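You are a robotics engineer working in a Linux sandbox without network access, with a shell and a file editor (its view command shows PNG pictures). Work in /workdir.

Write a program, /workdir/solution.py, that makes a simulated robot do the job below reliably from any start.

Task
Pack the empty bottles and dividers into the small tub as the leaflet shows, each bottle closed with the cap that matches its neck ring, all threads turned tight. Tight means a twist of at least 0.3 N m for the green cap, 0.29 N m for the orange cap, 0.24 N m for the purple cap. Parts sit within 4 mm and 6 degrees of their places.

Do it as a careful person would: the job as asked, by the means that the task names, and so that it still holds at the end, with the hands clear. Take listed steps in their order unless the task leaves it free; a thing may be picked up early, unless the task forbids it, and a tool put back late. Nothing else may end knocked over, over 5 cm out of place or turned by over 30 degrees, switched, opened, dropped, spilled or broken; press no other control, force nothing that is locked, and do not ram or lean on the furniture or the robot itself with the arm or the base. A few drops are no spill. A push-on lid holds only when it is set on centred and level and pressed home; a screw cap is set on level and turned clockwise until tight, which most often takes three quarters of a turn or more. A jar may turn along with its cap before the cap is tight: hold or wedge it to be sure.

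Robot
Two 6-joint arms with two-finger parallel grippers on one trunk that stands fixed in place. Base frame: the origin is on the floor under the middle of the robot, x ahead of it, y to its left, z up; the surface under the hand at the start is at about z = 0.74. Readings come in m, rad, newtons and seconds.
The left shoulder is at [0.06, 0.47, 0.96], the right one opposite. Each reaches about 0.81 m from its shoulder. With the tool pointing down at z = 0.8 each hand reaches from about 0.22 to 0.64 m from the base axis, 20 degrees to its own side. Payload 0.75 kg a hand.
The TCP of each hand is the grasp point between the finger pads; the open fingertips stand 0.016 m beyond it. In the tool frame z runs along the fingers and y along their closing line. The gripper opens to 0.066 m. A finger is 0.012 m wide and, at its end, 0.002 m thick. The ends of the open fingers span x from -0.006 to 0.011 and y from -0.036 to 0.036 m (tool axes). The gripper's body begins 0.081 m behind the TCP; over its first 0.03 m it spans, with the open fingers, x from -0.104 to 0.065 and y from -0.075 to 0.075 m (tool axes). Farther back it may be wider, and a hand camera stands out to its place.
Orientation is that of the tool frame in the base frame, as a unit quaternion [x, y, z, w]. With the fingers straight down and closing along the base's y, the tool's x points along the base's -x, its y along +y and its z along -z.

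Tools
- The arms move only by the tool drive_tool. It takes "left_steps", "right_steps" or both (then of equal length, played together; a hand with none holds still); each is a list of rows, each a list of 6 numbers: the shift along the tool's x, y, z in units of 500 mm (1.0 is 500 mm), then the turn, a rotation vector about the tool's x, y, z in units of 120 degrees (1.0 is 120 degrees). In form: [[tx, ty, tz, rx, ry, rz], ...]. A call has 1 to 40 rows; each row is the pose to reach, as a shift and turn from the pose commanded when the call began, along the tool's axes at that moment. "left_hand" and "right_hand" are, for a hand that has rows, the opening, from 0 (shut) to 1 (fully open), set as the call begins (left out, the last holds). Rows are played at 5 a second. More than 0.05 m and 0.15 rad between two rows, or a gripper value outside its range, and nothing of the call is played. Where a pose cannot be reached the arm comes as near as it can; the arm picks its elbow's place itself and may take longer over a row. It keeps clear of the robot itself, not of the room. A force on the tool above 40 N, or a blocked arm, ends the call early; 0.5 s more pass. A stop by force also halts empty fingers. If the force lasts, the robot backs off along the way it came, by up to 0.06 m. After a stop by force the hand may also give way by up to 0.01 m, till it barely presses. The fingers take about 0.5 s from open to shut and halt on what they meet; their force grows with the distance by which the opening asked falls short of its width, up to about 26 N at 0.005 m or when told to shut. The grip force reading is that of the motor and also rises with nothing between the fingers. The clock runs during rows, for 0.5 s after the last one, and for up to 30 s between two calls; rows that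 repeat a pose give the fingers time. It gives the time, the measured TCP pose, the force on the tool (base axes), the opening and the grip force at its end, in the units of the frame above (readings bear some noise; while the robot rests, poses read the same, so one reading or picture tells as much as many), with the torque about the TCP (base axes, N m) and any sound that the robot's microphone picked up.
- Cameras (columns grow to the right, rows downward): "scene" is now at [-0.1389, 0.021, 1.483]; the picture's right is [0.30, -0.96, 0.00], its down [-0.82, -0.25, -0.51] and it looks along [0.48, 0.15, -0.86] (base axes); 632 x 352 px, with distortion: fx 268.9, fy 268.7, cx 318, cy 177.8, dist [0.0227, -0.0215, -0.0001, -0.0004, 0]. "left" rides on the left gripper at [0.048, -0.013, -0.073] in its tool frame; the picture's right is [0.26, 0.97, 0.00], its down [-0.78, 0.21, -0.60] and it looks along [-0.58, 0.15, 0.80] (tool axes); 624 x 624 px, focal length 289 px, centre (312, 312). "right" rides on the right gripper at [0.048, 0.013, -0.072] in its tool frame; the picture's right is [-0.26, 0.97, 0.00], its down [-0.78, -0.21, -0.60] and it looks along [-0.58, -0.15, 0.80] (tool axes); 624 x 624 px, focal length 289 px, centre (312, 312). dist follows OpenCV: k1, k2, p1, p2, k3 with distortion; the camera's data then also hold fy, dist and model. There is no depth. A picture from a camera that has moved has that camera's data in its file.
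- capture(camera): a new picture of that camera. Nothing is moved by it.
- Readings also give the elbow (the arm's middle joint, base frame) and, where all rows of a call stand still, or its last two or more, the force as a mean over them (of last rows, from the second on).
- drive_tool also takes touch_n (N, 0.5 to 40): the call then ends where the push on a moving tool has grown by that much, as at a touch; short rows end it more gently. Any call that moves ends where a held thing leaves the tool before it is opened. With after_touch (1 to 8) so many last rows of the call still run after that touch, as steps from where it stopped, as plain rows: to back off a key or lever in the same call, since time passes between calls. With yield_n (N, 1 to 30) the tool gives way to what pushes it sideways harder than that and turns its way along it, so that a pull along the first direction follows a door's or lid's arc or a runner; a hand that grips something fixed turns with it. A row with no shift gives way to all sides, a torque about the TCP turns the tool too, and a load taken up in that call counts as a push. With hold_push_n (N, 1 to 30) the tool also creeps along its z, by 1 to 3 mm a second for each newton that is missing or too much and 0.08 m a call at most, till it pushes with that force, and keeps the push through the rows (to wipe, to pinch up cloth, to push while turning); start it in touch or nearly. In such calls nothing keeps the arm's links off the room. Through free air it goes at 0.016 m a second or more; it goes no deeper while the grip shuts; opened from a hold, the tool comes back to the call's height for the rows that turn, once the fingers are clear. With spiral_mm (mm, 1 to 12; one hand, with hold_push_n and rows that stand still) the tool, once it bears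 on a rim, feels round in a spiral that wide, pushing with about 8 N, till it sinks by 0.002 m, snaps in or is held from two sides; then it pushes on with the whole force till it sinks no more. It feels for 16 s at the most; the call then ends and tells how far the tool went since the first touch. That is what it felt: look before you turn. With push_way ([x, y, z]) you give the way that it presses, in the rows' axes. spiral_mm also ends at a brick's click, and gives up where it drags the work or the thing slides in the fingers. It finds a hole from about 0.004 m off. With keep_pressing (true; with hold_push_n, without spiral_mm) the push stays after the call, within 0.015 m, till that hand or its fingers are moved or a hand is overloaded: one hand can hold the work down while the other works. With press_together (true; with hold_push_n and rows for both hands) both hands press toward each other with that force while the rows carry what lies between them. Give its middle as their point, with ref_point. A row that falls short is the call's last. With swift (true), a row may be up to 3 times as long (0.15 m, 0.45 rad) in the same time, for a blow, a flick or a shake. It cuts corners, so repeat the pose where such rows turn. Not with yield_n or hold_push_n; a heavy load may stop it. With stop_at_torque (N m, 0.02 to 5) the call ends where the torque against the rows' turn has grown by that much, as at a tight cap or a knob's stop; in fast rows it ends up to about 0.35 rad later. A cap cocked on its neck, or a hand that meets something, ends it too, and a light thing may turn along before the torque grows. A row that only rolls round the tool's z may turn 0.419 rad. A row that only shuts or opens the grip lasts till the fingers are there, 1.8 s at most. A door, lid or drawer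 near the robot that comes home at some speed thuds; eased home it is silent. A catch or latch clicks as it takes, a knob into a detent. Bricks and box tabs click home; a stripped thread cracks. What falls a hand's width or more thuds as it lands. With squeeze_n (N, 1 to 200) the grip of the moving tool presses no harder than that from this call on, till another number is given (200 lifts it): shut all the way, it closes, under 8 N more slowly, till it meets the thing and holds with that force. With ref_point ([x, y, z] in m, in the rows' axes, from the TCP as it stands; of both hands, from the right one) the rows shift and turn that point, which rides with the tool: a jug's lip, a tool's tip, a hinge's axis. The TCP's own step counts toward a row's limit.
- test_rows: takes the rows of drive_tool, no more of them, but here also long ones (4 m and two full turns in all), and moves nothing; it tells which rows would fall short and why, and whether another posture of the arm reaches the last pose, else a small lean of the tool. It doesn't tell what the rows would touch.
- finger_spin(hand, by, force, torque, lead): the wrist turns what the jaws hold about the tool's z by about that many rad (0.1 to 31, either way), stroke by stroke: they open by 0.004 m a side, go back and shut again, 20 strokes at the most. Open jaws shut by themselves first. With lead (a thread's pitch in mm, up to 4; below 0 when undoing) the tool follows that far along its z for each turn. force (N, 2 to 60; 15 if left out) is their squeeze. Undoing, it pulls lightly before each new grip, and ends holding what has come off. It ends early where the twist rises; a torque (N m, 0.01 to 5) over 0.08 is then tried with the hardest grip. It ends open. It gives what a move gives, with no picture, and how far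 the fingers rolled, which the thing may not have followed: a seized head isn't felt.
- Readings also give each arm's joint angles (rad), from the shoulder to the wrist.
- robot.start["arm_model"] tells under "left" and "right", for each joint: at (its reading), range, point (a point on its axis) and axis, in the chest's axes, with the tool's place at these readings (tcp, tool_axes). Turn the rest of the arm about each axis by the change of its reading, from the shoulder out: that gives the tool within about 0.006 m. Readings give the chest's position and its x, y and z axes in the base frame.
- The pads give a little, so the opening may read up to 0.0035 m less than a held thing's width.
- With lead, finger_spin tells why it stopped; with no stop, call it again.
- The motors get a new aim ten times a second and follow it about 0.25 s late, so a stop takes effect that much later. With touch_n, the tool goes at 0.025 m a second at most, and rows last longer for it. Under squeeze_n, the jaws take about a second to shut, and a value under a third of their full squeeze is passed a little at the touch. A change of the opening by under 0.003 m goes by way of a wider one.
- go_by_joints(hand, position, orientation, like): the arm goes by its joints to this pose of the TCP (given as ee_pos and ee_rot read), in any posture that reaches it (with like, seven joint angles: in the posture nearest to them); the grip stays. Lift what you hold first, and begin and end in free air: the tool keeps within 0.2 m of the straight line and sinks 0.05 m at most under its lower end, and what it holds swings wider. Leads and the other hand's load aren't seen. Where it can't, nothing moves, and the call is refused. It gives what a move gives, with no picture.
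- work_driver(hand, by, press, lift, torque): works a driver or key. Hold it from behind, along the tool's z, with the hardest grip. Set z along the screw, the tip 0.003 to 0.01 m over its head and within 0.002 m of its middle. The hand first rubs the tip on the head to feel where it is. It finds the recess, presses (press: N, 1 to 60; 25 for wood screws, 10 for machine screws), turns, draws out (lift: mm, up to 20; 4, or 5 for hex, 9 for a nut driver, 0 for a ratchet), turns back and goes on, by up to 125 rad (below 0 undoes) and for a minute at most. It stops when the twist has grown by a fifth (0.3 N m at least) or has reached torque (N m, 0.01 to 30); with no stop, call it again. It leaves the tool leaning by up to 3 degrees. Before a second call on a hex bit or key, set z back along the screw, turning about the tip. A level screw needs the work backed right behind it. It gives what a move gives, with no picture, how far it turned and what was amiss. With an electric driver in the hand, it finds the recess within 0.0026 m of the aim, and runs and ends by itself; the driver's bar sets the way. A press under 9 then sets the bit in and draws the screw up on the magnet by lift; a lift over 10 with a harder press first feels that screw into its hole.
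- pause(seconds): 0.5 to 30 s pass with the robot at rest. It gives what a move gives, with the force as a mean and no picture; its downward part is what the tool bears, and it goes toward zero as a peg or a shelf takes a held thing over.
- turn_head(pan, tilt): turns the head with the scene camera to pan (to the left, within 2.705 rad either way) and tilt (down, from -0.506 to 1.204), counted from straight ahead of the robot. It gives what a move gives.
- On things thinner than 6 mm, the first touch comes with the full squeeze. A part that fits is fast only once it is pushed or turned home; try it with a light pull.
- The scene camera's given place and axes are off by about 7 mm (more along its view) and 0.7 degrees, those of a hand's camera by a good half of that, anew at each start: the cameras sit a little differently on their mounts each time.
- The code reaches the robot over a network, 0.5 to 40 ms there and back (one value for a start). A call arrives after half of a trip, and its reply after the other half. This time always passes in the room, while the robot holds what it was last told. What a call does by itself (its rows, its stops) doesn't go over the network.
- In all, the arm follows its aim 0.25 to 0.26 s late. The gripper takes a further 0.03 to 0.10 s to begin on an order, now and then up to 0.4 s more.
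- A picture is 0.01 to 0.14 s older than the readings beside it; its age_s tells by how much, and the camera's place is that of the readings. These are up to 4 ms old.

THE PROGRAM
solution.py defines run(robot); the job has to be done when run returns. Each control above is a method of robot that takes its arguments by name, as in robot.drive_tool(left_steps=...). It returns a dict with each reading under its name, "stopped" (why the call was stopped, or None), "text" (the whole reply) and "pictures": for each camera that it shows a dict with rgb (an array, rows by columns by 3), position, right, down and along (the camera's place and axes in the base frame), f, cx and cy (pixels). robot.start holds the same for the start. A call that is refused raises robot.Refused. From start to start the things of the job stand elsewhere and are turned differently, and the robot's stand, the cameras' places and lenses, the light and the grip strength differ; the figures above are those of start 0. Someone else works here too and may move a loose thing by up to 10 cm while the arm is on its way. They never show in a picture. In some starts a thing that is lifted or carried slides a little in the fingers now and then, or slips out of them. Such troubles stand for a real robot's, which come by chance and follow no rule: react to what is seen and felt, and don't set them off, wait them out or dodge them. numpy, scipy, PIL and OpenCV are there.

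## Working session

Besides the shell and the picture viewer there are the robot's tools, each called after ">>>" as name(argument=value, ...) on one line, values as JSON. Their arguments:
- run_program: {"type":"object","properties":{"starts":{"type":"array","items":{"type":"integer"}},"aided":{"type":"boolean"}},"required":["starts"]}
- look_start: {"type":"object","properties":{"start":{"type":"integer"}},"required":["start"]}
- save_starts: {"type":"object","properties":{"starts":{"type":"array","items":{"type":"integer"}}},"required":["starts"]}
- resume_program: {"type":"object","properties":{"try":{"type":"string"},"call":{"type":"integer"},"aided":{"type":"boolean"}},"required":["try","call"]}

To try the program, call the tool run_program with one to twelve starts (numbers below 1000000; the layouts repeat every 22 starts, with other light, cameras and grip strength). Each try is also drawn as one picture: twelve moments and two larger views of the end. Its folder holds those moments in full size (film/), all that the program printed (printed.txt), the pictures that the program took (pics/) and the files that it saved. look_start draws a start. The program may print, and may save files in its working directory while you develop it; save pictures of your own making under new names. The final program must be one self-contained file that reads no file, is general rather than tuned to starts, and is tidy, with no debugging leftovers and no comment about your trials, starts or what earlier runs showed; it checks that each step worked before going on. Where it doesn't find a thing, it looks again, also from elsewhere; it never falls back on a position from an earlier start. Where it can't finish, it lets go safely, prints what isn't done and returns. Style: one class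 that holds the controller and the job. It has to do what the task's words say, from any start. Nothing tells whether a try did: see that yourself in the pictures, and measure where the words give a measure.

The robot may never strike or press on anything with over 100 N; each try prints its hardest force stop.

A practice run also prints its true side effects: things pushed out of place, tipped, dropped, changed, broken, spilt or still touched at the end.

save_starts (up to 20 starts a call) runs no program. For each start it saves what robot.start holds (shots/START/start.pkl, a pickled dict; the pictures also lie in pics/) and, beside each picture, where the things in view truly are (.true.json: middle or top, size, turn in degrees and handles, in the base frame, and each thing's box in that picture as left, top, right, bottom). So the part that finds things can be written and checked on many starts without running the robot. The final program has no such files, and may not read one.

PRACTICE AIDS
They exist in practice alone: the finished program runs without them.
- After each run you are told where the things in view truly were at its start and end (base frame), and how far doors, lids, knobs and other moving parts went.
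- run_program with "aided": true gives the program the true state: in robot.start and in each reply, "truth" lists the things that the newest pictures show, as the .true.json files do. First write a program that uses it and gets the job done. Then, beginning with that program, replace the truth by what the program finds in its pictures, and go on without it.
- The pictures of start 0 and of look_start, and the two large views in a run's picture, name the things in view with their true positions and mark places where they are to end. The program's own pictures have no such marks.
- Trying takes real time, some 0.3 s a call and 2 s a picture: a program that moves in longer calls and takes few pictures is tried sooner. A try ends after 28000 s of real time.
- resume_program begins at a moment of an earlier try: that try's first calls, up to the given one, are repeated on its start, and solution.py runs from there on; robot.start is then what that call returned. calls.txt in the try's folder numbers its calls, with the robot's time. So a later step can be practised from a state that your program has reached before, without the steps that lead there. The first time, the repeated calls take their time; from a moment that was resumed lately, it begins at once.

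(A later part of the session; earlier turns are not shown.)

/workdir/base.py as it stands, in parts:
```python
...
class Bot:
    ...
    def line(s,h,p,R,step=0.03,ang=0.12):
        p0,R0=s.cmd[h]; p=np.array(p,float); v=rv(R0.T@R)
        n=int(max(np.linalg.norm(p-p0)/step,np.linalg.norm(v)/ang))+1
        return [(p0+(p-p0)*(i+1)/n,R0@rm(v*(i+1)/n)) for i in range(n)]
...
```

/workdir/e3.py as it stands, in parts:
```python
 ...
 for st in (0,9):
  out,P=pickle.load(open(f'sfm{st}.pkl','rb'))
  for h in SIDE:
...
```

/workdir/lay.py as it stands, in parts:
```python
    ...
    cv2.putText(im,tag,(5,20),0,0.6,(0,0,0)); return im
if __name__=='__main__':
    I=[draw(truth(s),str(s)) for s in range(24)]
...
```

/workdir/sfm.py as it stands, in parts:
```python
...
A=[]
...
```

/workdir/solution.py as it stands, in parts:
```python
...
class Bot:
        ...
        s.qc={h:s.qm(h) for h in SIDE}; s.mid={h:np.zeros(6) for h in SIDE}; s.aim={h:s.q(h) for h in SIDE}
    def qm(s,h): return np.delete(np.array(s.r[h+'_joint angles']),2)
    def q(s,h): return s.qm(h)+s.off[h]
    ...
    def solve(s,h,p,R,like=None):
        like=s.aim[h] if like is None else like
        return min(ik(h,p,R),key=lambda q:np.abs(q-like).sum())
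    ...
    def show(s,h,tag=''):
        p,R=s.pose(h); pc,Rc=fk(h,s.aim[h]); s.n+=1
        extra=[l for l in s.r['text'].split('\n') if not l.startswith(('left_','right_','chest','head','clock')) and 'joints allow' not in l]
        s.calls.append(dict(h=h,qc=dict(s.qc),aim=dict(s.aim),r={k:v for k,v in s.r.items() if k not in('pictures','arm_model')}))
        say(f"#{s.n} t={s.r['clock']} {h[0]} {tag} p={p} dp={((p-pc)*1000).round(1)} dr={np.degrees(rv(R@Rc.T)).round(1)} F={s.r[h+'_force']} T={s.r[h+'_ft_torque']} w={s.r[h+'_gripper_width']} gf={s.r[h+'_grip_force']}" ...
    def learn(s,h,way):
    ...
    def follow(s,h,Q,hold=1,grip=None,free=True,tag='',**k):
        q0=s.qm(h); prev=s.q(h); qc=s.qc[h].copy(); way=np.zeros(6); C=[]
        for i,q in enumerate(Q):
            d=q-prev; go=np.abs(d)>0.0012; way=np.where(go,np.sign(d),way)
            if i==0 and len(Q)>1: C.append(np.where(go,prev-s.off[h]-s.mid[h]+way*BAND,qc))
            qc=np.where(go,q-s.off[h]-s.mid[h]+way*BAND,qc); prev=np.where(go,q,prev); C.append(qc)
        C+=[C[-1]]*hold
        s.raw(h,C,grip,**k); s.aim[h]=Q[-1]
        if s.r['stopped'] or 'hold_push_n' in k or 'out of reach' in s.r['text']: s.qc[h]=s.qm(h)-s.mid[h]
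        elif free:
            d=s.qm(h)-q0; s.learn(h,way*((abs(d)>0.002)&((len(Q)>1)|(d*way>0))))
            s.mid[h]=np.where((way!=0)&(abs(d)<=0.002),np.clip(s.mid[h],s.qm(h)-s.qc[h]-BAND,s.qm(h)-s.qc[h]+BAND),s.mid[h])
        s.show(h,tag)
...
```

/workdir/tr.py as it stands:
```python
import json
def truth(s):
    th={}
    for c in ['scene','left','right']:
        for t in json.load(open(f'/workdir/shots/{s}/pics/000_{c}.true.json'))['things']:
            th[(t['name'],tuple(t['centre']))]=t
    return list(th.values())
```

```bash
mkdir -p /workdir/src; cd /workdir; python3 - <<'E'
import pickle,numpy as np
from scipy.spatial.transform import Rotation as Rot
np.set_printoptions(precision=4,suppress=True,linewidth=200)
for s in (0,1,2,3,7,13):
    r=pickle.load(open(f'shots/{s}/start.pkl','rb'))
    for h in('left','right'):
        p=r['pictures'][h]; R=Rot.from_quat(r[h+'_ee_rot']).as_matrix()
        print(s,h,R.T@(p['position']-np.array(r[h+'_ee_pos'])),R.T@p['along'],R.T@p['right'],p['f'],p['cx'],p['rgb'].shape,r['chest position'])
print({k:v for k,v in r['pictures']['scene'].items() if k!='rgb'})
E
cat > src/a_geometry.py <<'E'
"""Packs dividers and bottles into the tub in the leaflet's order, then screws the caps on tight."""
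import itertools
from types import SimpleNamespace

import cv2
import numpy as np
from scipy import ndimage, sparse
from scipy.sparse import csgraph
from scipy.spatial.transform import Rotation

norm, rad = np.linalg.norm, np.radians
X, Y, Z = np.eye(3)

# ---- The robot ----
SIDE = {'left': 1, 'right': -1}
OTHER = {'left': 'right', 'right': 'left'}
SHOULDER = {hand: np.array([0.06, 0.47 * side, 0.96]) for hand, side in SIDE.items()}
UPPER_ARM, FOREARM, WRIST_TO_TCP = np.array([0.0595, 0, 0.3]), 0.3, 0.1998
JOINT_LOW = np.array([-3.054, -1.815, 0.035, -3.054, -1.8326, -3.054])
JOINT_HIGH = np.array([3.054, 1.2217, 3.1067, 3.054, 2.199, 3.054])
REACH = 0.583  # farther from the shoulder, the wrist is too near the stretched arm
FULL_OPENING = 0.066


def turn(axis, angle):
    """Poses (4 x 4, batched like angle) that turn about axis 0, 1 or 2."""
    angle = np.asarray(angle, float)
    pose = np.tile(np.eye(4), angle.shape + (1, 1))
    i, j = (axis + 1) % 3, (axis + 2) % 3
    pose[..., i, i] = pose[..., j, j] = np.cos(angle)
    pose[..., j, i] = np.sin(angle)
    pose[..., i, j] = -np.sin(angle)
    return pose


def shift(x=0.0, y=0.0, z=0.0):
    """Poses that shift; the three parts may be arrays."""
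    step = np.stack(np.broadcast_arrays(x, y, z), -1)
    pose = np.tile(np.eye(4), step.shape[:-1] + (1, 1))
    pose[..., :3, 3] = step
    return pose


def flat(x, y, yaw, z=0.0):
    """Level poses at a place and heading."""
    return shift(x, y, z) @ turn(2, yaw)


def tool(yaw, pitch=0.0, roll=0.0):
    """Tool attitudes: straight down at pitch 0, else leaning so that the fingers point toward yaw."""
    return turn(2, yaw) @ turn(1, np.pi - np.asarray(pitch)) @ turn(2, roll)


def invert(pose):
    return np.linalg.inv(pose)


def carry(pose, points):
    """Points (n x 3) moved by one pose or by a batch of poses."""
    return points @ np.swapaxes(pose[..., :3, :3], -1, -2) + pose[..., None, :3, 3]


def twist(step):
    """The pose for a shift and a rotation vector."""
    pose = shift(*step[:3])
    pose[:3, :3] = Rotation.from_rotvec(step[3:]).as_matrix()
    return pose


def untwist(pose):
    return np.concatenate([pose[..., :3, 3], Rotation.from_matrix(pose[..., :3, :3]).as_rotvec()], -1)


def between(start, end, count):
    """Poses along the straight way from start (left out) to end."""
    step = untwist(invert(start) @ end)
    return np.array([start @ twist(step * k / count) for k in range(1, count + 1)])


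def wrap(angle, period=2 * np.pi):
    return (angle + period / 2) % period - period / 2


def heading(vector):
    return np.arctan2(vector[..., 1], vector[..., 0])


def grid(*values):
    """All combinations of the values, as one flat array for each."""
    return [axis.ravel() for axis in np.meshgrid(*values, indexing='ij')]


def links(hand, joints):
    """The poses of elbow, wrist and tool."""
    sign, q = -SIDE[hand], np.moveaxis(np.asarray(joints), -1, 0)
    elbow = shift(*SHOULDER[hand]) @ turn(2, sign * q[0]) @ turn(1, q[1]) @ shift(*UPPER_ARM) @ turn(1, q[2])
    wrist = elbow @ shift(z=FOREARM) @ turn(2, sign * q[3]) @ turn(1, q[4])
    return elbow, wrist, wrist @ turn(2, sign * q[5]) @ shift(z=WRIST_TO_TCP)


def forward(hand, joints):
    return links(hand, joints)[2]


def inverse(hand, pose):
    """Joint angles for both postures of the wrist (first axis), and the wrist's distance from the shoulder."""
    sign = -SIDE[hand]
    wrist = pose[..., :3, 3] - WRIST_TO_TCP * pose[..., :3, 2] - SHOULDER[hand]
    span, upper, kink = norm(wrist, axis=-1), norm(UPPER_ARM), np.arctan2(UPPER_ARM[0], UPPER_ARM[2])
    bend = np.arccos(np.clip((span ** 2 - upper ** 2 - FOREARM ** 2) / (2 * upper * FOREARM), -1, 1))
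    waist = heading(wrist)
    shoulder = (np.arctan2(norm(wrist[..., :2], axis=-1), wrist[..., 2]) - kink
                - np.arctan2(FOREARM * np.sin(bend), upper + FOREARM * np.cos(bend)))
    rest = turn(1, -shoulder - bend - kink) @ turn(2, -waist) @ pose
    return np.array([np.stack([sign * waist, shoulder, bend + kink,
                               sign * np.arctan2(flip * rest[..., 1, 2], flip * rest[..., 0, 2]),
                               flip * np.arccos(np.clip(rest[..., 2, 2], -1, 1)),
                               sign * np.arctan2(flip * rest[..., 2, 1], -flip * rest[..., 2, 0])], -1)
                     for flip in (1, -1)]), span


def nearest_joints(hand, pose, like):
    options = inverse(hand, pose)[0]
    options = np.where(abs(options - like) > np.pi, like + wrap(options - like), options)
    return options[abs(options - like).sum(1).argmin()]


def lag(hand, joints, way):
    """How far the soft joints rest from their command after moving each its way (-1, 0 or 1)."""
    elbow, wrist, tip = links(hand, joints)
    out = turn(2, -SIDE[hand] * joints[0])[:3, 0]
    load = out @ (8.2 * elbow[:3, 3] + 11.4 * wrist[:3, 3] - 19.6 * SHOULDER[hand] + 0.7 * tip[:3, 2])
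    droop = 0.7 * np.cross(tip[:3, 2], -Z)
    sag = [0, 3 + 3.1 * load, 6.5, -15 * SIDE[hand] * droop @ elbow[:3, 2], 8 * droop @ wrist[:3, 1], 0]
    friction = [3, 8 + 1.75 * abs(load), 7.5, 3, 5, 3]
    return 0.001 * (np.array(sag) - way * np.array(friction))


def hand_balls(opening):
    """Balls (x, y, z, radius, in the tool frame) that outline the gripper."""
    depth = np.linspace(0.015, -0.069, 9)
    known = [-0.07, -0.055, -0.04, -0.02, 0.0, 0.015]
    back, front, inner, outer = (np.interp(depth, known, values) / 1000 for values in (
        [-19, -27, -23, -14, -6, -2], [19, 28, 22, 14, 11, 7], [9, 8, 6, 4, 1, 0], [28, 29, 27, 19, 10, 2]))
    fingers = [np.c_[x, side * (opening / 2 + y), depth, 0 * depth] for side in (1, -1)
               for x, y in ((back, inner), (front, inner), (back, outer), (front, outer), ((back + front) / 2, outer))]
    rail = [[0, y, -0.09, 0.015] for y in np.linspace(-0.063, 0.063, 7)]
    cameras = [[x, y, z, size] for y in (-0.012, 0.012)
               for x, z, size in ((0.048, -0.081, 0.013), (-0.085, -0.11, 0.022), (-0.055, -0.115, 0.022))]
    wrist = [[0, 0, z, 0.036] for z in (-0.115, -0.155, -0.2)]
    return np.vstack(fingers + [rail, cameras, wrist])


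def block(pose, half, radius=0.0):
    """A solid: a box with its upright edges grown by radius (a cylinder, where it has no width)."""
    return invert(pose), np.array(half, float), radius


def rod(start, end, radius):
    along = (end - start) / norm(end - start)
    pose = shift(*(start + end) / 2) @ turn(2, heading(along)) @ turn(1, np.arccos(np.clip(along[2], -1, 1)))
    return block(pose, [0, 0, norm(end - start) / 2], radius)


def gap(points, solids):
    """The distance from each point to the nearest solid, below zero inside of one."""
    least = np.full(points.shape[:-1], np.inf)
    for to_local, half, radius in solids:
        x, y, z = np.moveaxis(abs(points @ to_local[:3, :3].T + to_local[:3, 3]) - half, -1, 0)
        side = np.hypot(np.maximum(x, 0), np.maximum(y, 0)) + np.minimum(np.maximum(x, y), 0) - radius
        outside = np.hypot(np.maximum(side, 0), np.maximum(z, 0))
        least = np.minimum(least, outside + np.minimum(np.maximum(side, z), 0))
    return least
E
cat > src/m_motion.py <<'E'
    # ---- Moving the arms ----

    def read_joints(self, hand):
        return np.delete(self.state[hand + '_joint angles'], 2)

    def joints(self, hand):
        return self.read_joints(hand) + self.arm[hand].offset

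    def read_pose(self, hand):
        pose = shift(*self.state[hand + '_ee_pos'])
        pose[:3, :3] = Rotation.from_quat(self.state[hand + '_ee_rot']).as_matrix()
        return pose

    def correction(self, hand, read_joints):
        """What turns a pose as the motors read it into the true one."""
        return forward(hand, read_joints + self.arm[hand].offset) @ invert(forward(hand, read_joints))

    def pose(self, hand):
        return self.correction(hand, self.read_joints(hand)) @ self.read_pose(hand)

    def goal(self, hand):
        return forward(hand, self.arm[hand].aim)

    def width(self, hand):
        return self.state[hand + '_gripper_width']

    def forget_command(self, hand):
        """After a stop the robot goes on from the measured pose."""
        arm = self.arm[hand]
        arm.command, arm.aim, arm.way, arm.extra = self.read_pose(hand), self.joints(hand), np.zeros(6), np.zeros(6)

    def play(self, hand, poses, opening=None, **options):
        """Sends commanded poses as rows; tells whether they all ran."""
        arm, rows = self.arm[hand], []
        for start, end in zip([arm.command] + list(poses), poses):
            step = untwist(invert(start) @ end)
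            rows += list(between(start, end, int(max(norm(step[:3]) / 0.048, norm(step[3:]) / 0.145)) + 1))
        if opening is not None:
            options[hand + '_hand'] = float(np.clip(opening / FULL_OPENING, 0, 1))
        while rows:
            turned = norm(untwist(invert(arm.command) @ np.array(rows[:40]))[:, 3:], axis=1)
            count = int(np.argmax(np.r_[turned, np.pi] > 2.0))
            steps = untwist(invert(arm.command) @ np.array(rows[:count])) / np.repeat([0.5, rad(120)], 3)
            self.state = self.robot.drive_tool(**{hand + '_steps': steps.tolist()}, **options)
            arm.command, rows = rows[count - 1], rows[count:]
            self.trace(hand)  #dev
            if self.state['stopped'] or 'out of reach' in self.state['text']:
                self.forget_command(hand)
                return False
        return True

    def command_for(self, hand):
        arm = self.arm[hand]
        return forward(hand, arm.aim - arm.offset - lag(hand, arm.aim, arm.way) + arm.extra)

    def follow(self, hand, path, rest=1, **options):
        """Follows true joint angles row by row, leading each joint by its friction."""
        arm, poses = self.arm[hand], []
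        arm.aim, arm.way, arm.extra = self.joints(hand), np.zeros(6), np.zeros(6)
        arm.aim += self.wrist_slack(arm.aim, path[0])
        last = arm.aim
        for joints in path:
            moves = abs(joints - last) > 0.0015
            arm.way, last = np.where(moves, np.sign(joints - last), arm.way), np.where(moves, joints, last)
            if not poses:
                poses.append(self.command_for(hand))
            arm.aim = joints
            poses.append(self.command_for(hand))
        return self.play(hand, poses + poses[-1:] * rest, **options)

    @staticmethod
    def wrist_slack(joints, other):
        """The part of the difference that a nearly straight wrist can take up without turning the tool."""
        idle = np.array([0, 0, 0, 1, 0, -1.0])
        return idle * np.clip(idle @ (other - joints) / 2, -0.05, 0.05) * (abs(joints[4]) < 0.3)

    def glide(self, hand, goal, step=0.02, angle=0.1, **options):
        """Moves the tool along a straight line."""
        start, path = self.pose(hand), [self.joints(hand)]
        way = untwist(invert(start) @ goal)
        for pose in between(start, goal, int(max(norm(way[:3]) / step, norm(way[3:]) / angle)) + 1):
            path.append(nearest_joints(hand, pose, path[-1]))
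        return self.follow(hand, path[1:], **options)

    def miss(self, hand, goal=None, focus=(0, 0, 0)):
        """Shift (of the focus, a point in the tool frame) and turn that are left to the goal."""
        goal, pose = self.goal(hand) if goal is None else goal, self.pose(hand)
        return np.r_[(goal - pose)[:3] @ np.r_[focus, 1], untwist(goal @ invert(pose))[3:]]

    def settle(self, hand, tolerance=0.0012, focus=(0, 0, 0), tries=4):
        """Nudges the joints that friction has left off their aim."""
        arm, weight = self.arm[hand], np.array([1, 1, 0.6, 0.08, 0.08, 0.08])
        for _ in range(tries):
            error = self.miss(hand, focus=focus) * weight
            if norm(error) < tolerance or norm(error) > 0.03:
                break
            effect = np.array([self.miss(hand, forward(hand, arm.aim + step), focus) * weight - error
                               for step in 0.001 * np.eye(6)]).T / 0.001
            change = np.linalg.solve(effect.T @ effect + 0.02 ** 2 * np.eye(6), effect.T @ error)
            matter = abs(change) * norm(effect, axis=0)
            chosen = matter > min(tolerance / 2, 0.9 * matter.max())
            onward = np.sign(change) == arm.way
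            arm.extra = np.where(chosen, np.where(onward, arm.extra + change, -0.3 * change), arm.extra)
            arm.way = np.where(chosen, np.sign(change), arm.way)
            self.play(hand, [self.command_for(hand)] * 2)
        return norm(self.miss(hand, focus=focus) * weight)

    def grip(self, hand, opening, **options):
        """Sets the opening and gives the fingers time; returns the width that they come to."""
        self.play(hand, [self.arm[hand].command] * 4, opening, **options)
        return self.width(hand)

    def swing(self, hand, goal, **options):
        """Moves all joints evenly; a way through the straight wrist is left to go_by_joints."""
        arm, start = self.arm[hand], self.joints(hand)
        if min(abs(start[4]), abs(goal[4])) > 0.2 and start[4] * goal[4] > 0:
            poses = forward(hand, np.linspace(start, goal, 9))
            steps = untwist(invert(poses[:-1]) @ poses[1:])
            count = int(8 * max(norm(steps[:, :3], axis=1).max() / 0.04, norm(steps[:, 3:], axis=1).max() / 0.14)) + 1
            return self.follow(hand, np.linspace(start, goal, count + 1)[1:], **options)
        if options.get('opening') is not None:
            self.grip(hand, options['opening'])
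        for arm.aim in np.linspace(start, goal, int(abs(goal - start).max() / 0.9) + 2)[1:]:
            arm.way, arm.extra = np.sign(goal - start) * (abs(goal - start) > 0.002), np.zeros(6)
            command, like = self.command_for(hand), np.insert(arm.aim - arm.offset, 2, 0)
            try:
                self.state = self.robot.go_by_joints(
                    hand=hand, position=command[:3, 3].tolist(), like=like.tolist(),
                    orientation=Rotation.from_matrix(command[:3, :3]).as_quat().tolist())
                arm.command = command
                self.trace(hand, 'joints')  #dev
                if self.state['stopped']:
                    self.forget_command(hand)
                    return False
            except self.robot.Refused as why:
                self.note('refused', why)  #dev
                if not self.follow(hand, np.linspace(self.joints(hand), arm.aim, 13)[1:]):
                    return False
        return True

    # ---- Planning motions ----

    def arm_solids(self, hand):
        elbow, wrist, tip = links(hand, self.joints(hand))
        return [rod(SHOULDER[hand], elbow[:3, 3], 0.04), rod(elbow[:3, 3], wrist[:3, 3], 0.04),
                block(tip @ shift(z=-0.16), [0, 0, 0.07], 0.04), block(tip @ shift(z=-0.09), [0.03, 0.076, 0.016]),
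                block(tip @ shift(-0.022, 0, -0.105), [0.082, 0.025, 0.033]),
                block(tip @ shift(z=-0.055), [0.028, self.width(hand) / 2 + 0.029, 0.02]),
                block(tip @ shift(z=-0.01), [0.016, self.width(hand) / 2 + 0.02, 0.026])]

    def clearance(self, hand, joints, opening, solids, load=None):
        """How near hand, forearm and load come to the solids and to the arm's own foot, for each posture."""
        elbow, wrist, tip = links(hand, joints)
        balls = hand_balls(opening) if load is None else np.vstack([hand_balls(opening), load])
        forearm = carry(elbow, np.outer([0.05, 0.12, 0.19, 0.25], Z))
        points = np.concatenate([carry(tip, balls[:, :3]), forearm], -2)
        foot = block(shift(*SHOULDER[hand] - 0.1 * Z), [0, 0, 0.17], 0.11)
        return (gap(points, solids + [foot]) - np.r_[balls[:, 3], [0.036] * 4]).min(-1)

    @staticmethod
    def strain(hand, paths):
        """Joints and cost (infinite where out of range) of tool paths (n x steps), for both wrist postures."""
        joints, span = inverse(hand, paths)
        room = np.minimum(joints - JOINT_LOW, JOINT_HIGH - joints).min(-1)
        cost = ((np.maximum(span - 0.545, 0) / 0.02) ** 2 + (np.maximum(0.3 - room, 0) / 0.15) ** 2
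                + (np.maximum(0.45 - abs(joints[..., 4]), 0) / 0.15) ** 2)
        cost = np.where((span > REACH) | (room < 0.1) | (abs(joints[..., 4]) < 0.12), np.inf, cost).max(-1)
        if paths.shape[1] > 1:
            cost[abs(np.diff(joints, axis=-2)).max((-1, -2)) > 1.3] = np.inf
        return joints, cost

    def choose(self, hand, paths, cost, opening, solids, load=None, margin=0.002, comfort=0.02, like=None):
        """The best of the tool paths that is in reach and clear, or None."""
        like = self.joints(hand) if like is None else like
        joints, strain = self.strain(hand, paths)
        total = (strain + cost + 0.15 * abs(joints[:, :, 0] - like).sum(-1)).ravel()
        joints, order, best = joints.reshape((-1,) + joints.shape[2:]), np.argsort(total), None
        order = order[np.isfinite(total[order])]
        for batch in np.split(order, range(40, len(order), 40)):
            if not len(batch) or best and total[batch[0]] > best.cost:
                break
            room = self.clearance(hand, joints[batch], opening, solids, load).min(-1)
            rating = np.where(room < margin, np.inf, total[batch] + 6 * np.maximum(1 - room / comfort, 0) ** 2)
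            k = rating.argmin()
            if rating[k] < (best.cost if best else np.inf):
                index = batch[k] % len(paths)
                best = SimpleNamespace(hand=hand, index=index, path=paths[index], joints=joints[batch[k]],
                                       cost=rating[k], room=room[k])
        return best

    def route(self, hand, goal, opening, solids):
        """Waypoints in joint space that keep clear on the way to the goal."""
        start, load = self.joints(hand), self.arm[hand].load

        def rate(route):
            way = np.vstack([np.linspace(a, b, int(abs(b - a).max() / 0.07) + 2) for a, b in zip(route, route[1:])])
            room = self.clearance(hand, way, opening, solids, load)
            tips = forward(hand, way)[:, :3, 3]
            wanted = np.minimum.reduce([np.full(len(way), 0.03)] + [
                room[end] - 0.002 + 0.2 * norm(tips - tips[end], axis=1) for end in (0, -1)])
            return min((room - wanted).min(), (REACH + 0.012 - inverse(hand, forward(hand, way))[1]).min())

        def raised(joints, angle):
            return np.clip(joints - angle * np.array([0, 1, -0.5, 0, 0, 0]), JOINT_LOW + 0.1, JOINT_HIGH - 0.1)

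        routes = [[start, goal]]
        for angle in (0.2, 0.4, 0.7):
            up, over = raised(start, angle), raised(goal, angle)
            routes += [[start, (up + over) / 2, goal], [start, over, goal], [start, up, goal], [start, up, over, goal]]
        for _ in range(60):
            angles = self.random.uniform(0.1, 0.8, 3)
            middle = raised((start + goal) / 2 + self.random.normal(0, 0.35, 6), angles[2])
            routes.append([start, raised(start, angles[0] / 2), middle, raised(goal, angles[1] / 2), goal])
        best, best_rating = None, -np.inf
        for route in routes:
            rating = rate(route)
            if rating > best_rating:
                best, best_rating = route, rating
            if rating >= 0:
                break
        self.note('route', len(best), round(best_rating, 4)) if best_rating < 0 else 0  #dev
        if best_rating < -0.022:
            raise RuntimeError('there is no clear way for the %s arm' % hand)
        return best[1:]

    def travel(self, hand, goal, opening=None):
        """Goes through free air to these joint angles."""
        for _ in range(3):
            solids = self.solids() + self.arm_solids(OTHER[hand])
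            route = self.route(hand, goal, max(self.width(hand), opening or 0), solids)
            if all(self.swing(hand, joints, opening=opening, rest=int(joints is route[-1])) for joints in route):
                if norm(self.miss(hand, forward(hand, goal))[:3]) < 0.02:
                    return
        raise RuntimeError('the %s arm did not get where it should' % hand)

    def park(self, hand):
        pose = shift(0.27, 0.5 * SIDE[hand], 1.04) @ tool(0.35 * SIDE[hand], 0.1)
        if norm(self.miss(hand, pose)[:3]) > 0.03:
            self.travel(hand, inverse(hand, pose)[0][0])
E
cat > build.py <<'E'
import sys,glob,re
# usage: build.py final | build.py dev [tail.py]
parts=sorted(glob.glob('/workdir/src/[a-y]_*.py')); mode=sys.argv[1]
txt=''
for p in parts:
    s=open(p).read().rstrip('\n')+'\n'
    txt+=('\n' if s.startswith('    ') else '\n\n' if txt else '')+s
if mode=='final':
    txt=''.join(l for l in txt.splitlines(True) if not l.rstrip().endswith('#dev'))
    txt=txt.replace('Refused as why:','Refused:')
    txt+='\n\n'+open('/workdir/src/z_run.py').read()
else:
    txt+='\n\n'+open('/workdir/src/z_dev.py').read()
    open('/workdir/lib.py','w').write(txt)
    if len(sys.argv)>2: txt+='\n\n'+open(sys.argv[2]).read()
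if mode=='final' or len(sys.argv)>2: open('/workdir/solution.py','w').write(txt)
E
```

```text
0 left [ 0.0482 -0.0127 -0.0724] [-0.5754  0.1522  0.8035] [0.2561 0.9667 0.0002] 289.2 312.0 (624, 624, 3) [0.0, 0.0001, 0.9601]
0 right [ 0.0488  0.0128 -0.0727] [-0.577  -0.1535  0.8023] [-0.2577  0.9662 -0.0006] 289.2 312.0 (624, 624, 3) [0.0, 0.0001, 0.9601]
1 left [ 0.0483 -0.0128 -0.0726] [-0.5751  0.1529  0.8036] [ 0.2567  0.9665 -0.0003] 289.2 312.0 (624, 624, 3) [-0.0001, -0.0001, 0.9601]
1 right [ 0.0484  0.0123 -0.0725] [-0.5766 -0.1535  0.8024] [-0.2555  0.9668  0.0013] 289.2 312.0 (624, 624, 3) [-0.0001, -0.0001, 0.9601]
2 left [ 0.0485 -0.0127 -0.0723] [-0.5787  0.152   0.8013] [0.2569 0.9664 0.0023] 289.2 312.0 (624, 624, 3) [-0.0, 0.0, 0.96]
2 right [ 0.0485  0.0123 -0.0724] [-0.5775 -0.1524  0.8021] [-0.2566  0.9665 -0.0012] 289.2 312.0 (624, 624, 3) [-0.0, 0.0, 0.96]
3 left [ 0.0485 -0.0127 -0.0725] [-0.5778  0.1523  0.8019] [0.2562 0.9666 0.0009] 289.2 312.0 (624, 624, 3) [-0.0, 0.0001, 0.96]
3 right [ 0.0479  0.0133 -0.0724] [-0.5766 -0.1529  0.8026] [-0.2559  0.9667  0.0003] 289.2 312.0 (624, 624, 3) [-0.0, 0.0001, 0.96]
7 left [ 0.0482 -0.0129 -0.0723] [-0.5761  0.1536  0.8027] [ 0.2564  0.9665 -0.0009] 289.2 312.0 (624, 624, 3) [0.0001, -0.0001, 0.96]
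7 right [ 0.048   0.0134 -0.0727] [-0.5779 -0.1514  0.802 ] [-0.2544  0.9671 -0.0007] 289.2 312.0 (624, 624, 3) [0.0001, -0.0001, 0.96]
13 left [ 0.0483 -0.0126 -0.0725] [-0.5759  0.1535  0.803 ] [ 0.2559  0.9667 -0.0012] 289.2 312.0 (624, 624, 3) [0.0002, 0.0002, 0.9598]
13 right [ 0.0489  0.0127 -0.0722] [-0.5774 -0.1529  0.8021] [-0.2548  0.967   0.0009] 289.2 312.0 (624, 624, 3) [0.0002, 0.0002, 0.9598]
{'position': array([-0.1334, -0.0114,  1.4863]), 'right': array([-0.1527, -0.9883,  0.    ]), 'down': array([-0.829 ,  0.1281, -0.5444]), 'along': array([ 0.538 , -0.0831, -0.8388]), 'f': 270.5, 'cx': 318.0, 'cy': 177.8, 'fy': 270.3, 'dist': array([ 0.0227, -0.0215, -0.0001, -0.0004,  0.    ]), 'model': 'radial', 'age_s': 0.132}
```

```bash
cd /workdir; tail -n 22 sfm.py; cat > e9.py <<'E'
import pickle,cv2,numpy as np,glob
from tr import truth
from b2 import *
st=0
out,P=pickle.load(open(f'sfm{st}.pkl','rb'))
fs=[f for f in sorted(glob.glob(f'runs/007_start{st}/pics/*.png')) if 'scene' not in f][2:54]
T=truth(st); rows=[]
def rect(i,c,u,v,a,b,res=0.00025):
    o=out[i]; A,B=np.meshgrid(np.arange(-a,a,res),np.arange(-b,b,res))
    Y=(c+A[...,None]*u+B[...,None]*v-o['c'])@o['R']; w=(Y[...,:2]/Y[...,2:]*289.2+311.5).astype(np.float32)
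    im=cv2.remap(cv2.imread(fs[i]),w[...,0],w[...,1],cv2.INTER_CUBIC); im=(255*(im/255.)**0.75).astype(np.uint8)
    for k in range(-200,200,10):
        j=int((k/1000+a)/res); cv2.line(im,(j,0),(j,8),(0,255,255)); cv2.line(im,(j,im.shape[0]//2-3),(j,im.shape[0]//2+3),(0,255,255)); cv2.putText(im,str(k),(j-8,20),0,0.33,(0,255,255))
        j=int((k/1000+b)/res); cv2.line(im,(0,j),(8,j),(0,255,255))
    return im
if __name__=='__main__':
  for name in('lime','peach','cherry'):
    C=[]
    for t in T:
        if name not in t['name']: continue
        a=rad(t['yaw']); u=np.array([np.sin(a),-np.cos(a),0]); c=np.array(t['centre'])
        for i,o in enumerate(out):
            if o['n']<20: continue
            d=o['c']-c; Y=(c+np.outer([-.1,.1],u)-o['c'])@o['R']; w=Y[:,:2]/Y[:,2:]*289.2+312
            if Y[:,2].min()>0 and w.min()>5 and w.max()<620 and w[:,1].max()<300: C.append((norm(d)+2*abs(d@u-0.03),i,c,u))
    C.sort(key=lambda x:x[0]); row=[]
    for _,i,c,u in C[:4]:
        v=np.cross(u,out[i]['c']-c); v/=norm(v); row.append(rect(i,c,u,v,0.11,0.035)); print(name,i,(out[i]['c']-c)@u,norm(out[i]['c']-c))
    rows+=[np.hstack(row[:2]),np.hstack(row[2:4])]
  cv2.imwrite('v/a.png',np.vstack(rows))
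E
python3 e9.py
```

```text
print('anchors',len(A))
n=len(fs); oi=obs[:,0].astype(int); op=obs[:,1].astype(int); R0=np.array(Rs); C0=np.array(Cs); FF=np.array(FF)
def res(x):
    d=x[:6*n].reshape(n,6); R=Rot.from_rotvec(d[:,:3]).as_matrix()@R0; C=C0+d[:,3:]; X=x[6*n:].reshape(-1,3)
    Y=np.einsum('nij,ni->nj',R[oi],X[op]-C[oi]); r=Y[:,:2]/Y[:,2:]*FF[oi,None]+312-obs[:,2:]
    return np.r_[r.ravel(),np.ravel([1.5*(cen(R[i],C[i],FF[i],t)[0]-u) for i,t,u in A]),(d/[0.5,0.5,0.5,0.1,0.1,0.1]).ravel()]
x=np.r_[np.zeros(6*n),P.ravel()]; m=len(res(x)); S=lil_matrix((m,len(x)),dtype=int)
for k in range(len(obs)): S[2*k:2*k+2,6*oi[k]:6*oi[k]+6]=1; S[2*k:2*k+2,6*n+3*op[k]:6*n+3*op[k]+3]=1
for k,(i,_,_) in enumerate(A): S[2*len(obs)+2*k:2*len(obs)+2*k+2,6*i:6*i+6]=1
for k in range(6*n): S[m-6*n+k,k]=1
from scipy.optimize._numdiff import approx_derivative,group_columns
import scipy.sparse as sp, scipy.sparse.linalg as sl
S=S.tocsr(); g=group_columns(S)
for it,sc in enumerate([20,10,5,3,2,1.5,1,1,1,1,0.7,0.7,0.7,0.7,0.7,0.7]):
    r=res(x); Jm=approx_derivative(res,x,sparsity=(S,g),abs_step=1e-6,method='2-point'); w=1/(1+(r/sc)**2)
    H=(Jm.T@sp.diags(w)@Jm).tocsc(); x=x-sl.spsolve(H+sp.eye(len(x))*100,Jm.T@(w*r))
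r=res(x); print('med',np.median(abs(r[:2*len(obs)])),'anch',np.median(abs(r[2*len(obs):m-6*n]))/1.5)
d=x[:6*n].reshape(n,6); out=[]
for i in range(n):
    good=((oi==i)&(np.abs(r[:2*len(obs)]).reshape(-1,2).max(1)<1.5)).sum()
    out.append(dict(f=fs[i],h=Hn[i],R0=R0[i],c0=C0[i],R=rm(d[i,:3])@R0[i],c=C0[i]+d[i,3:],n=good,na=sum(a[0]==i for a in A),foc=FF[i]))
pickle.dump((out,x[6*n:].reshape(-1,3)),open(f'sfm{start}.pkl','wb'))
lime 2 0.05613146233723011 0.26425693775799564
lime 0 -0.05275788798471423 0.3151444133505994
lime 40 -0.18292059395414095 0.3098900328304834
lime 50 -0.15864973400070262 0.38955554002493087
peach 40 0.09077571499190216 0.2846201879409032
peach 23 0.07273194787186145 0.45725166497047726
peach 1 0.17483061400504368 0.31562335997194474
peach 33 0.19517495365853005 0.3788333375144172
cherry 2 0.011498312213962027 0.2525806283214977
cherry 23 -0.10085976123301889 0.3949225498668075
cherry 1 -0.17783061400504369 0.3458882439076617
cherry 21 -0.08379049749050063 0.6027291128496933
```

View /workdir/v/a.png

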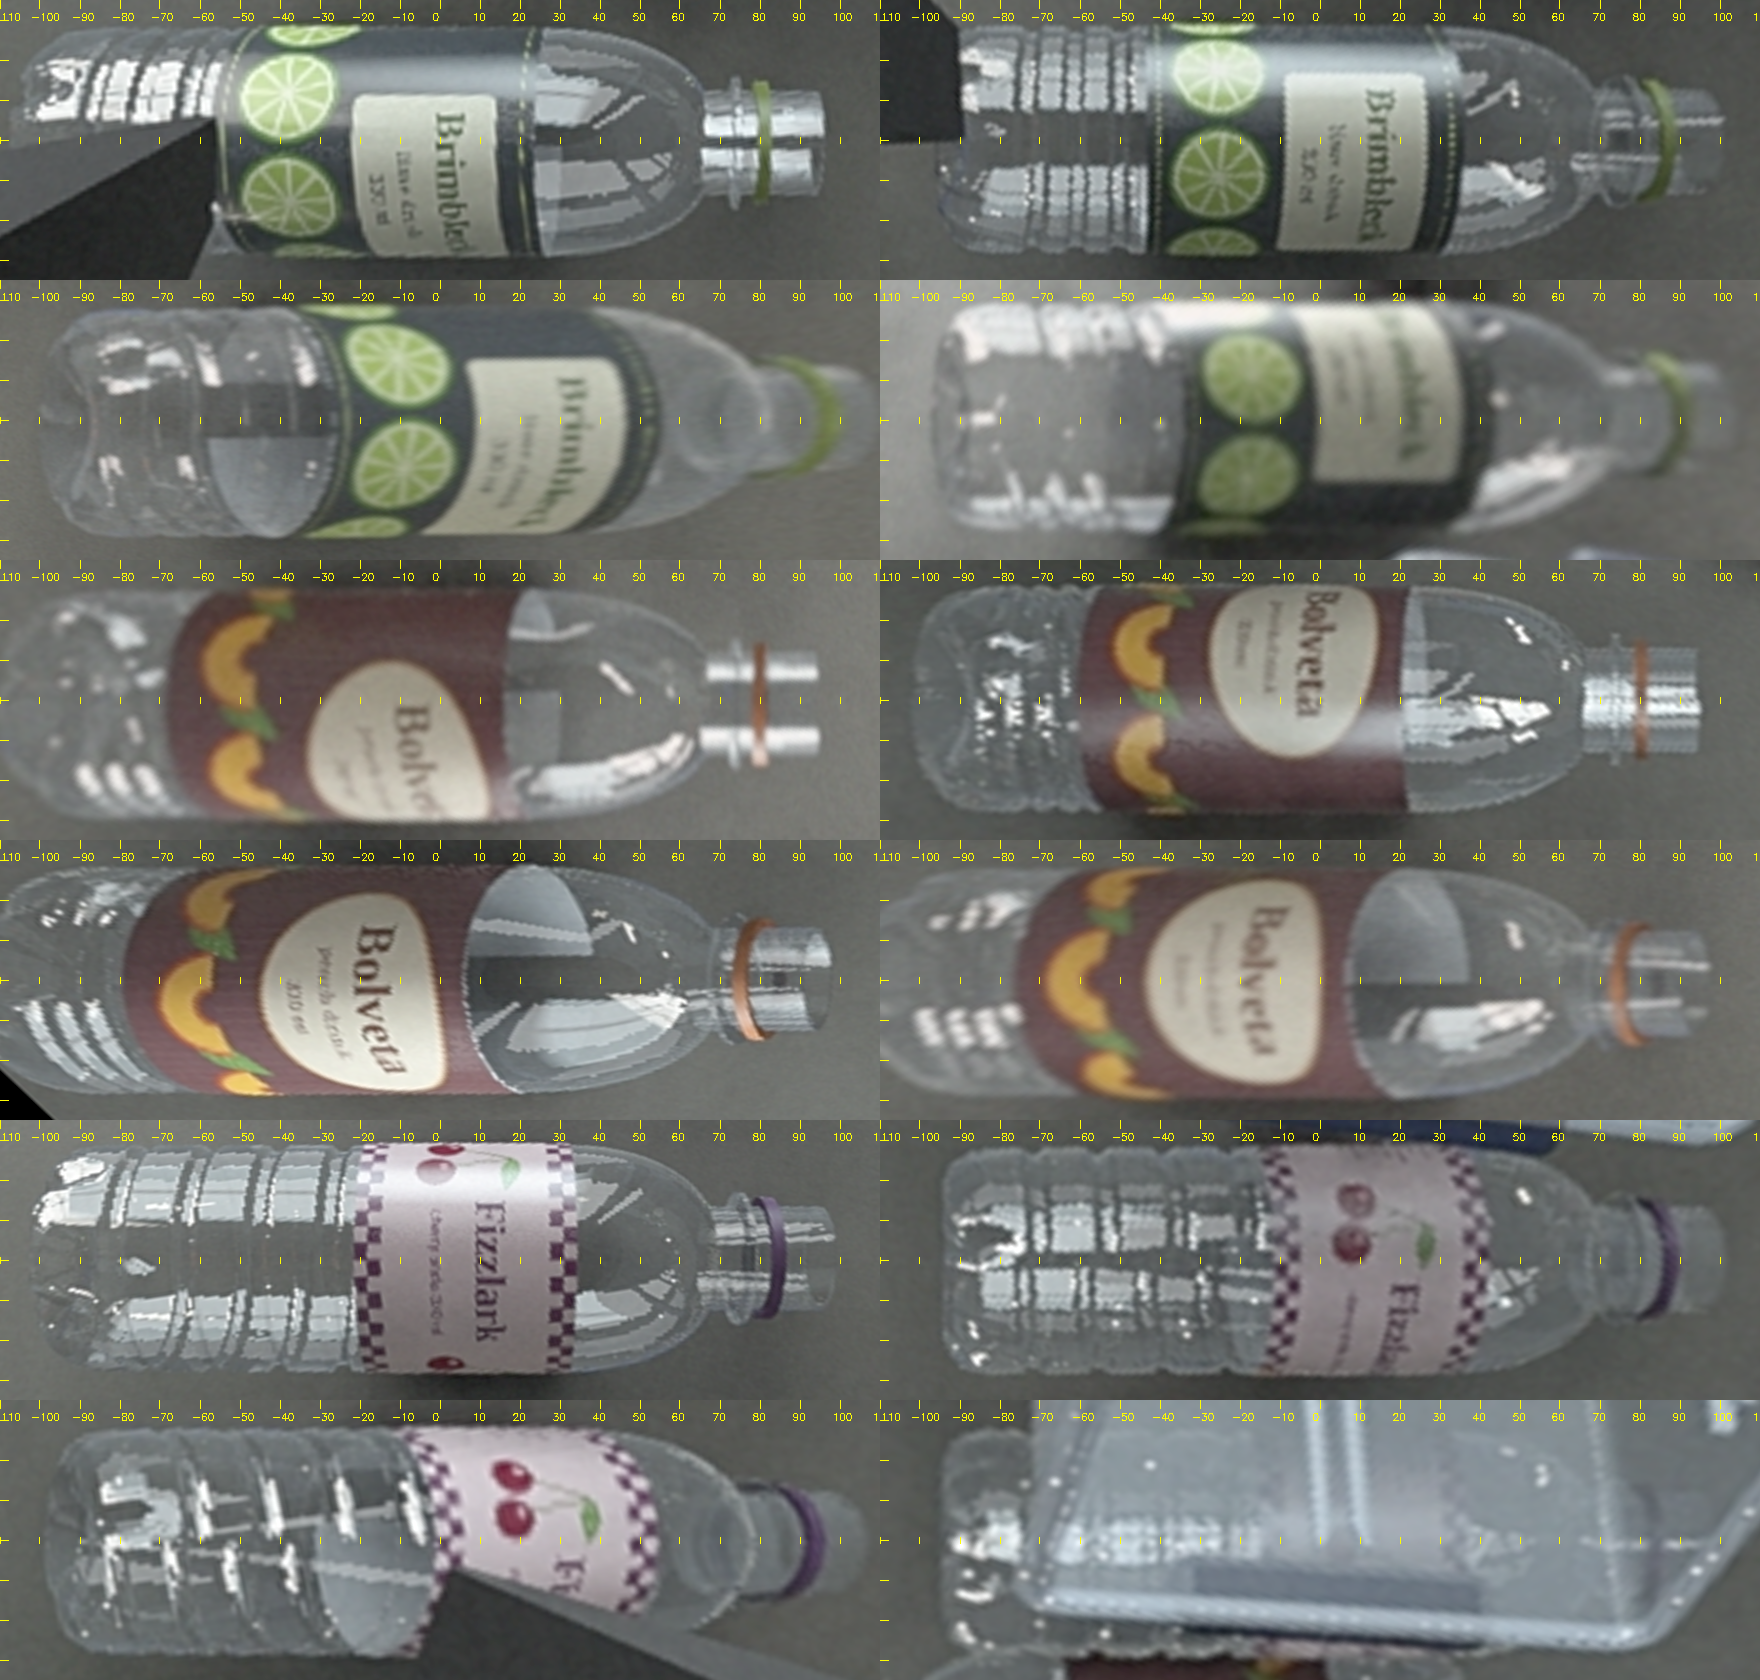

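```bash
cd /workdir
cat > e10.py <<'E'
from e9 import *
t=[x for x in T if 'tub' in x['name']][0]; a=rad(t['yaw']); u=np.array([np.cos(a),np.sin(a),0]); v=np.cross(u,Z); c=np.array([*t['centre'][:2],0.828])
def best(c,n,key):
    C=[]
    for i,o in enumerate(out):
        if o['n']<20: continue
        Y=(c-o['c'])@o['R']; w=Y[:2]/Y[2]*289.2+312
        if Y[2]>0 and 120<w[0]<500 and 60<w[1]<240: C.append((key(o['c']-c),i))
    return [i for _,i in sorted(C)[:n]]
I=best(c,4,lambda d:norm(d)+norm(d[:2])); print(I,[(out[i]['c']-c).round(2) for i in I])
A=[rect(i,c,u,v,0.12,0.08,0.00026) for i in I]
c2=c+0.064*np.cross(Z,u)*np.sign(np.cross(Z,u)[0])-0.043*Z
J=best(c2,2,lambda d:norm(d)+3*d[2]+d[0])
B=[rect(i,c2,u,-Z,0.12,0.055,0.00026) for i in J]
cv2.imwrite('v/a.png',np.vstack([np.hstack(A[:2]),np.hstack(A[2:]),np.hstack(B)]))
E
python3 e10.py
```

```text
[12, 35, 32, 38] [array([0.02, 0.08, 0.26]), array([-0.12, -0.02,  0.26]), array([-0.15, -0.09,  0.18]), array([-0.15, -0.08,  0.23])]
```

View /workdir/v/a.png

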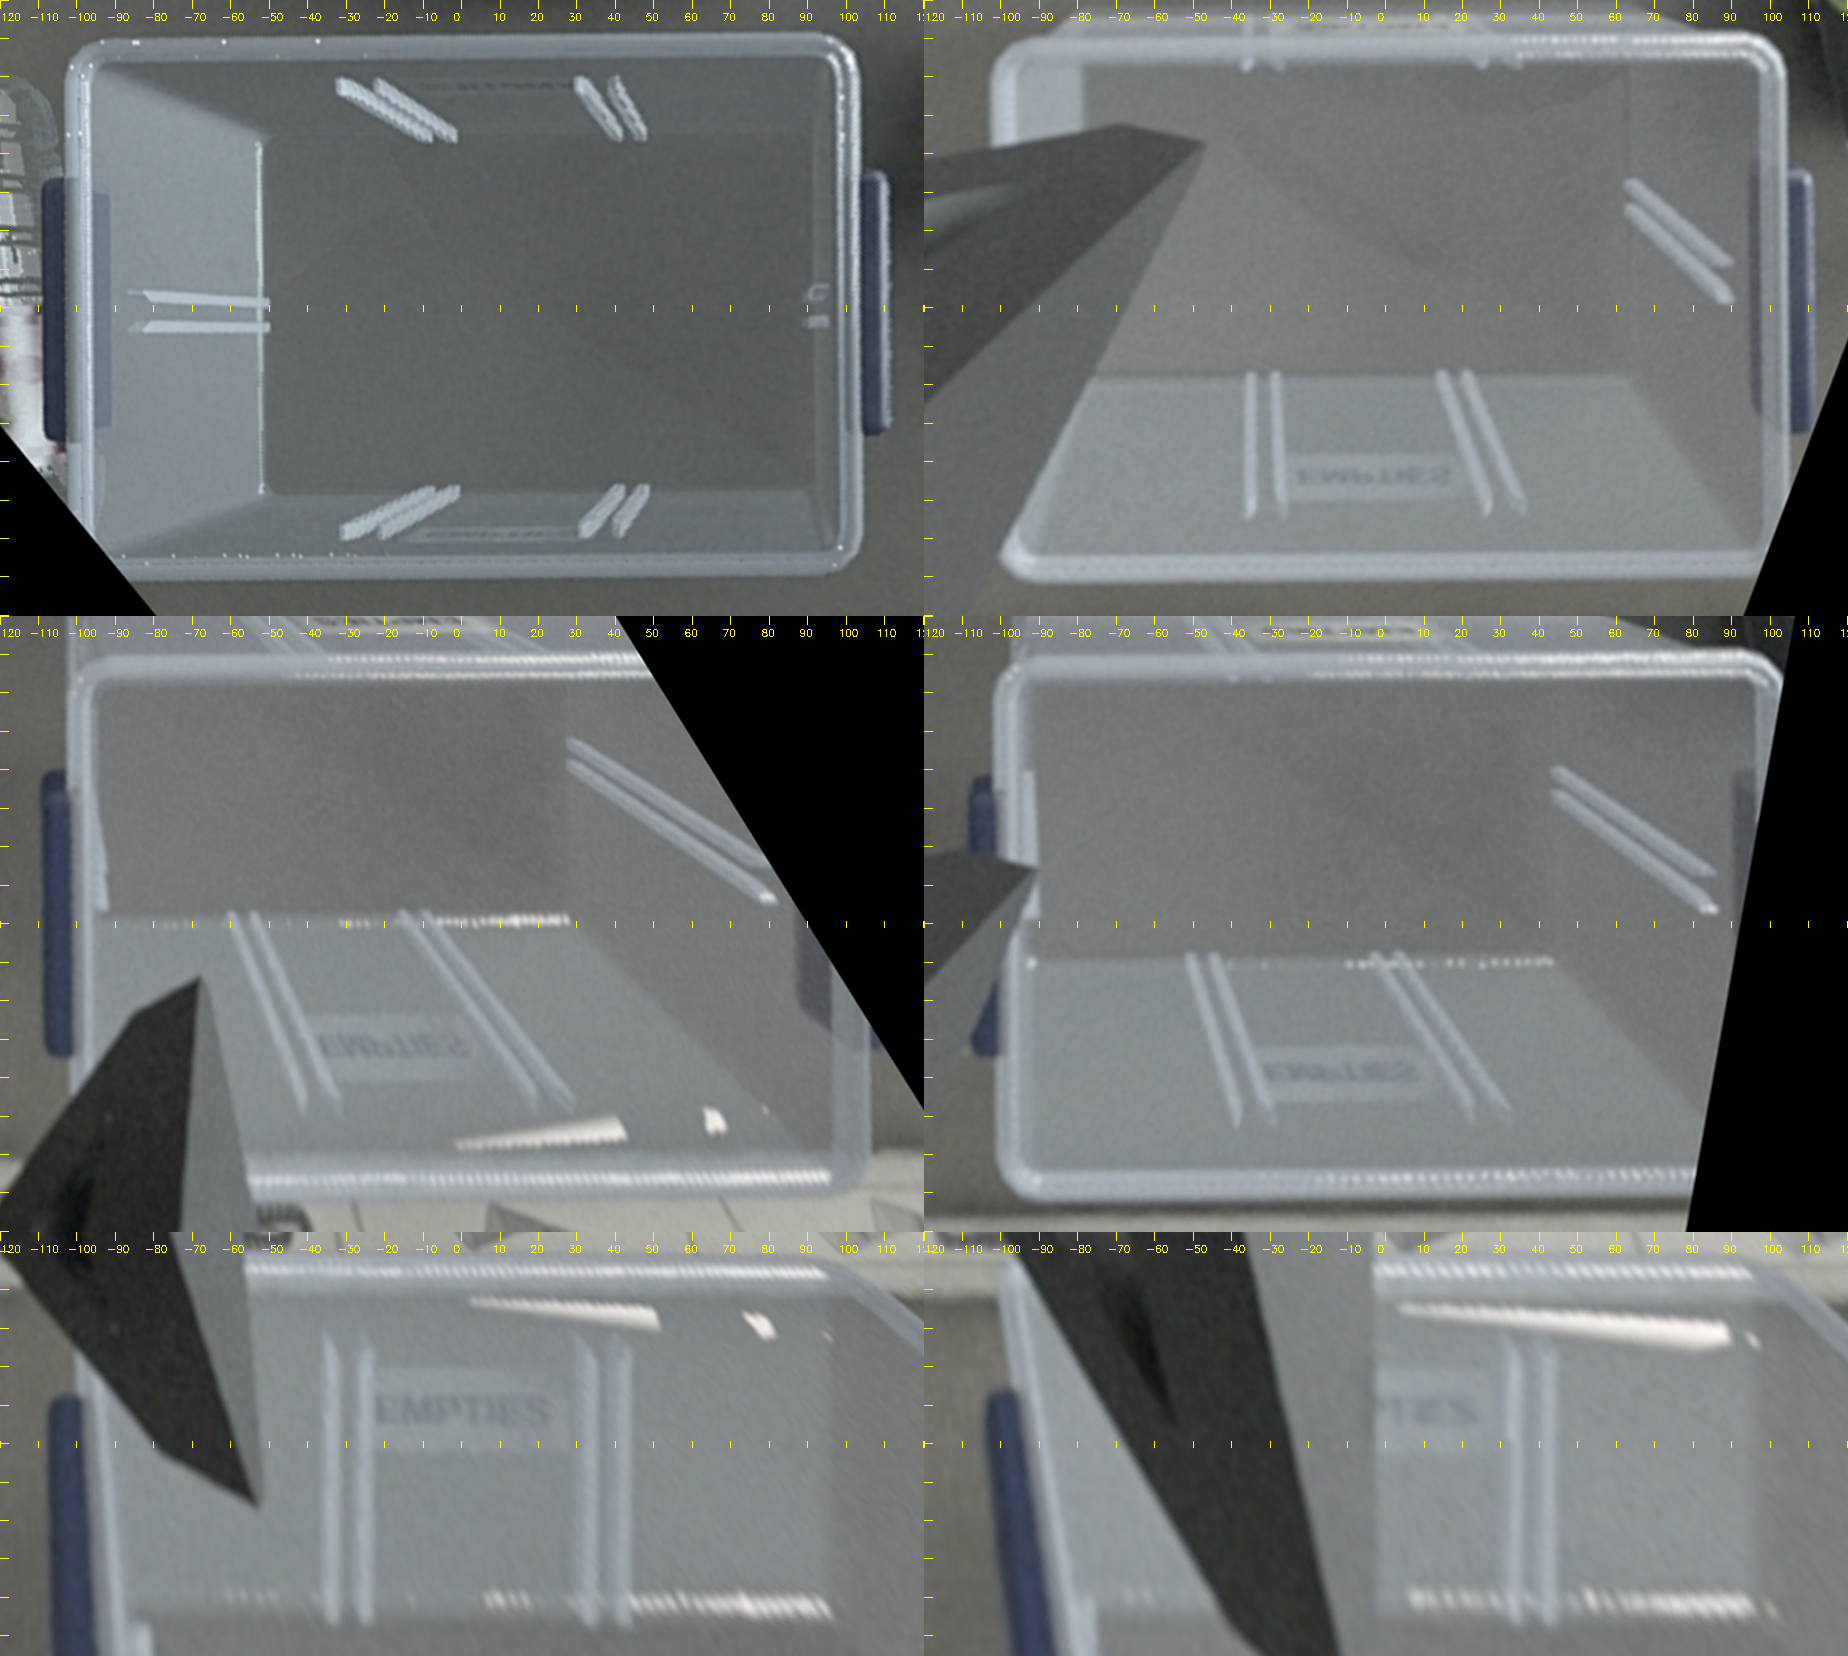

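```bash
cd /workdir; ls src
python3 - <<'E'
import pickle
L=pickle.load(open('/workdir/runs/010_start0/log.pkl','rb'))
for l in L[3:]: print(l['cam'],len(l['truth']),[ (t['name'],t['centre']) for t in l['truth'] if 'tub' in t['name']])
print(L[5]['truth'][0])
E
```

```text
a_geometry.py
m_motion.py
scene 16 [('small tub', [0.526, 0.101, 0.785])]
left 16 [('small tub', [0.526, 0.101, 0.785])]
left 16 [('small tub', [0.526, 0.101, 0.785])]
left 16 [('small tub', [0.526, 0.101, 0.785])]
left 16 [('small tub', [0.526, 0.101, 0.785])]
scene 16 [('small tub', [0.526, 0.101, 0.785])]
left 16 [('small tub', [0.526, 0.101, 0.785])]
right 16 [('small tub', [0.526, 0.101, 0.785])]
left 16 [('small tub', [0.526, 0.101, 0.785])]
left 16 [('small tub', [0.526, 0.101, 0.785])]
scene 16 [('small tub', [0.526, 0.101, 0.785])]
{'name': 'small tub', 'centre': [0.526, 0.101, 0.785], 'size': [0.221, 0.132, 0.09], 'yaw': 82.0, 'tilt': 0, 'foot_top_z': [0.74, 0.83]}
```

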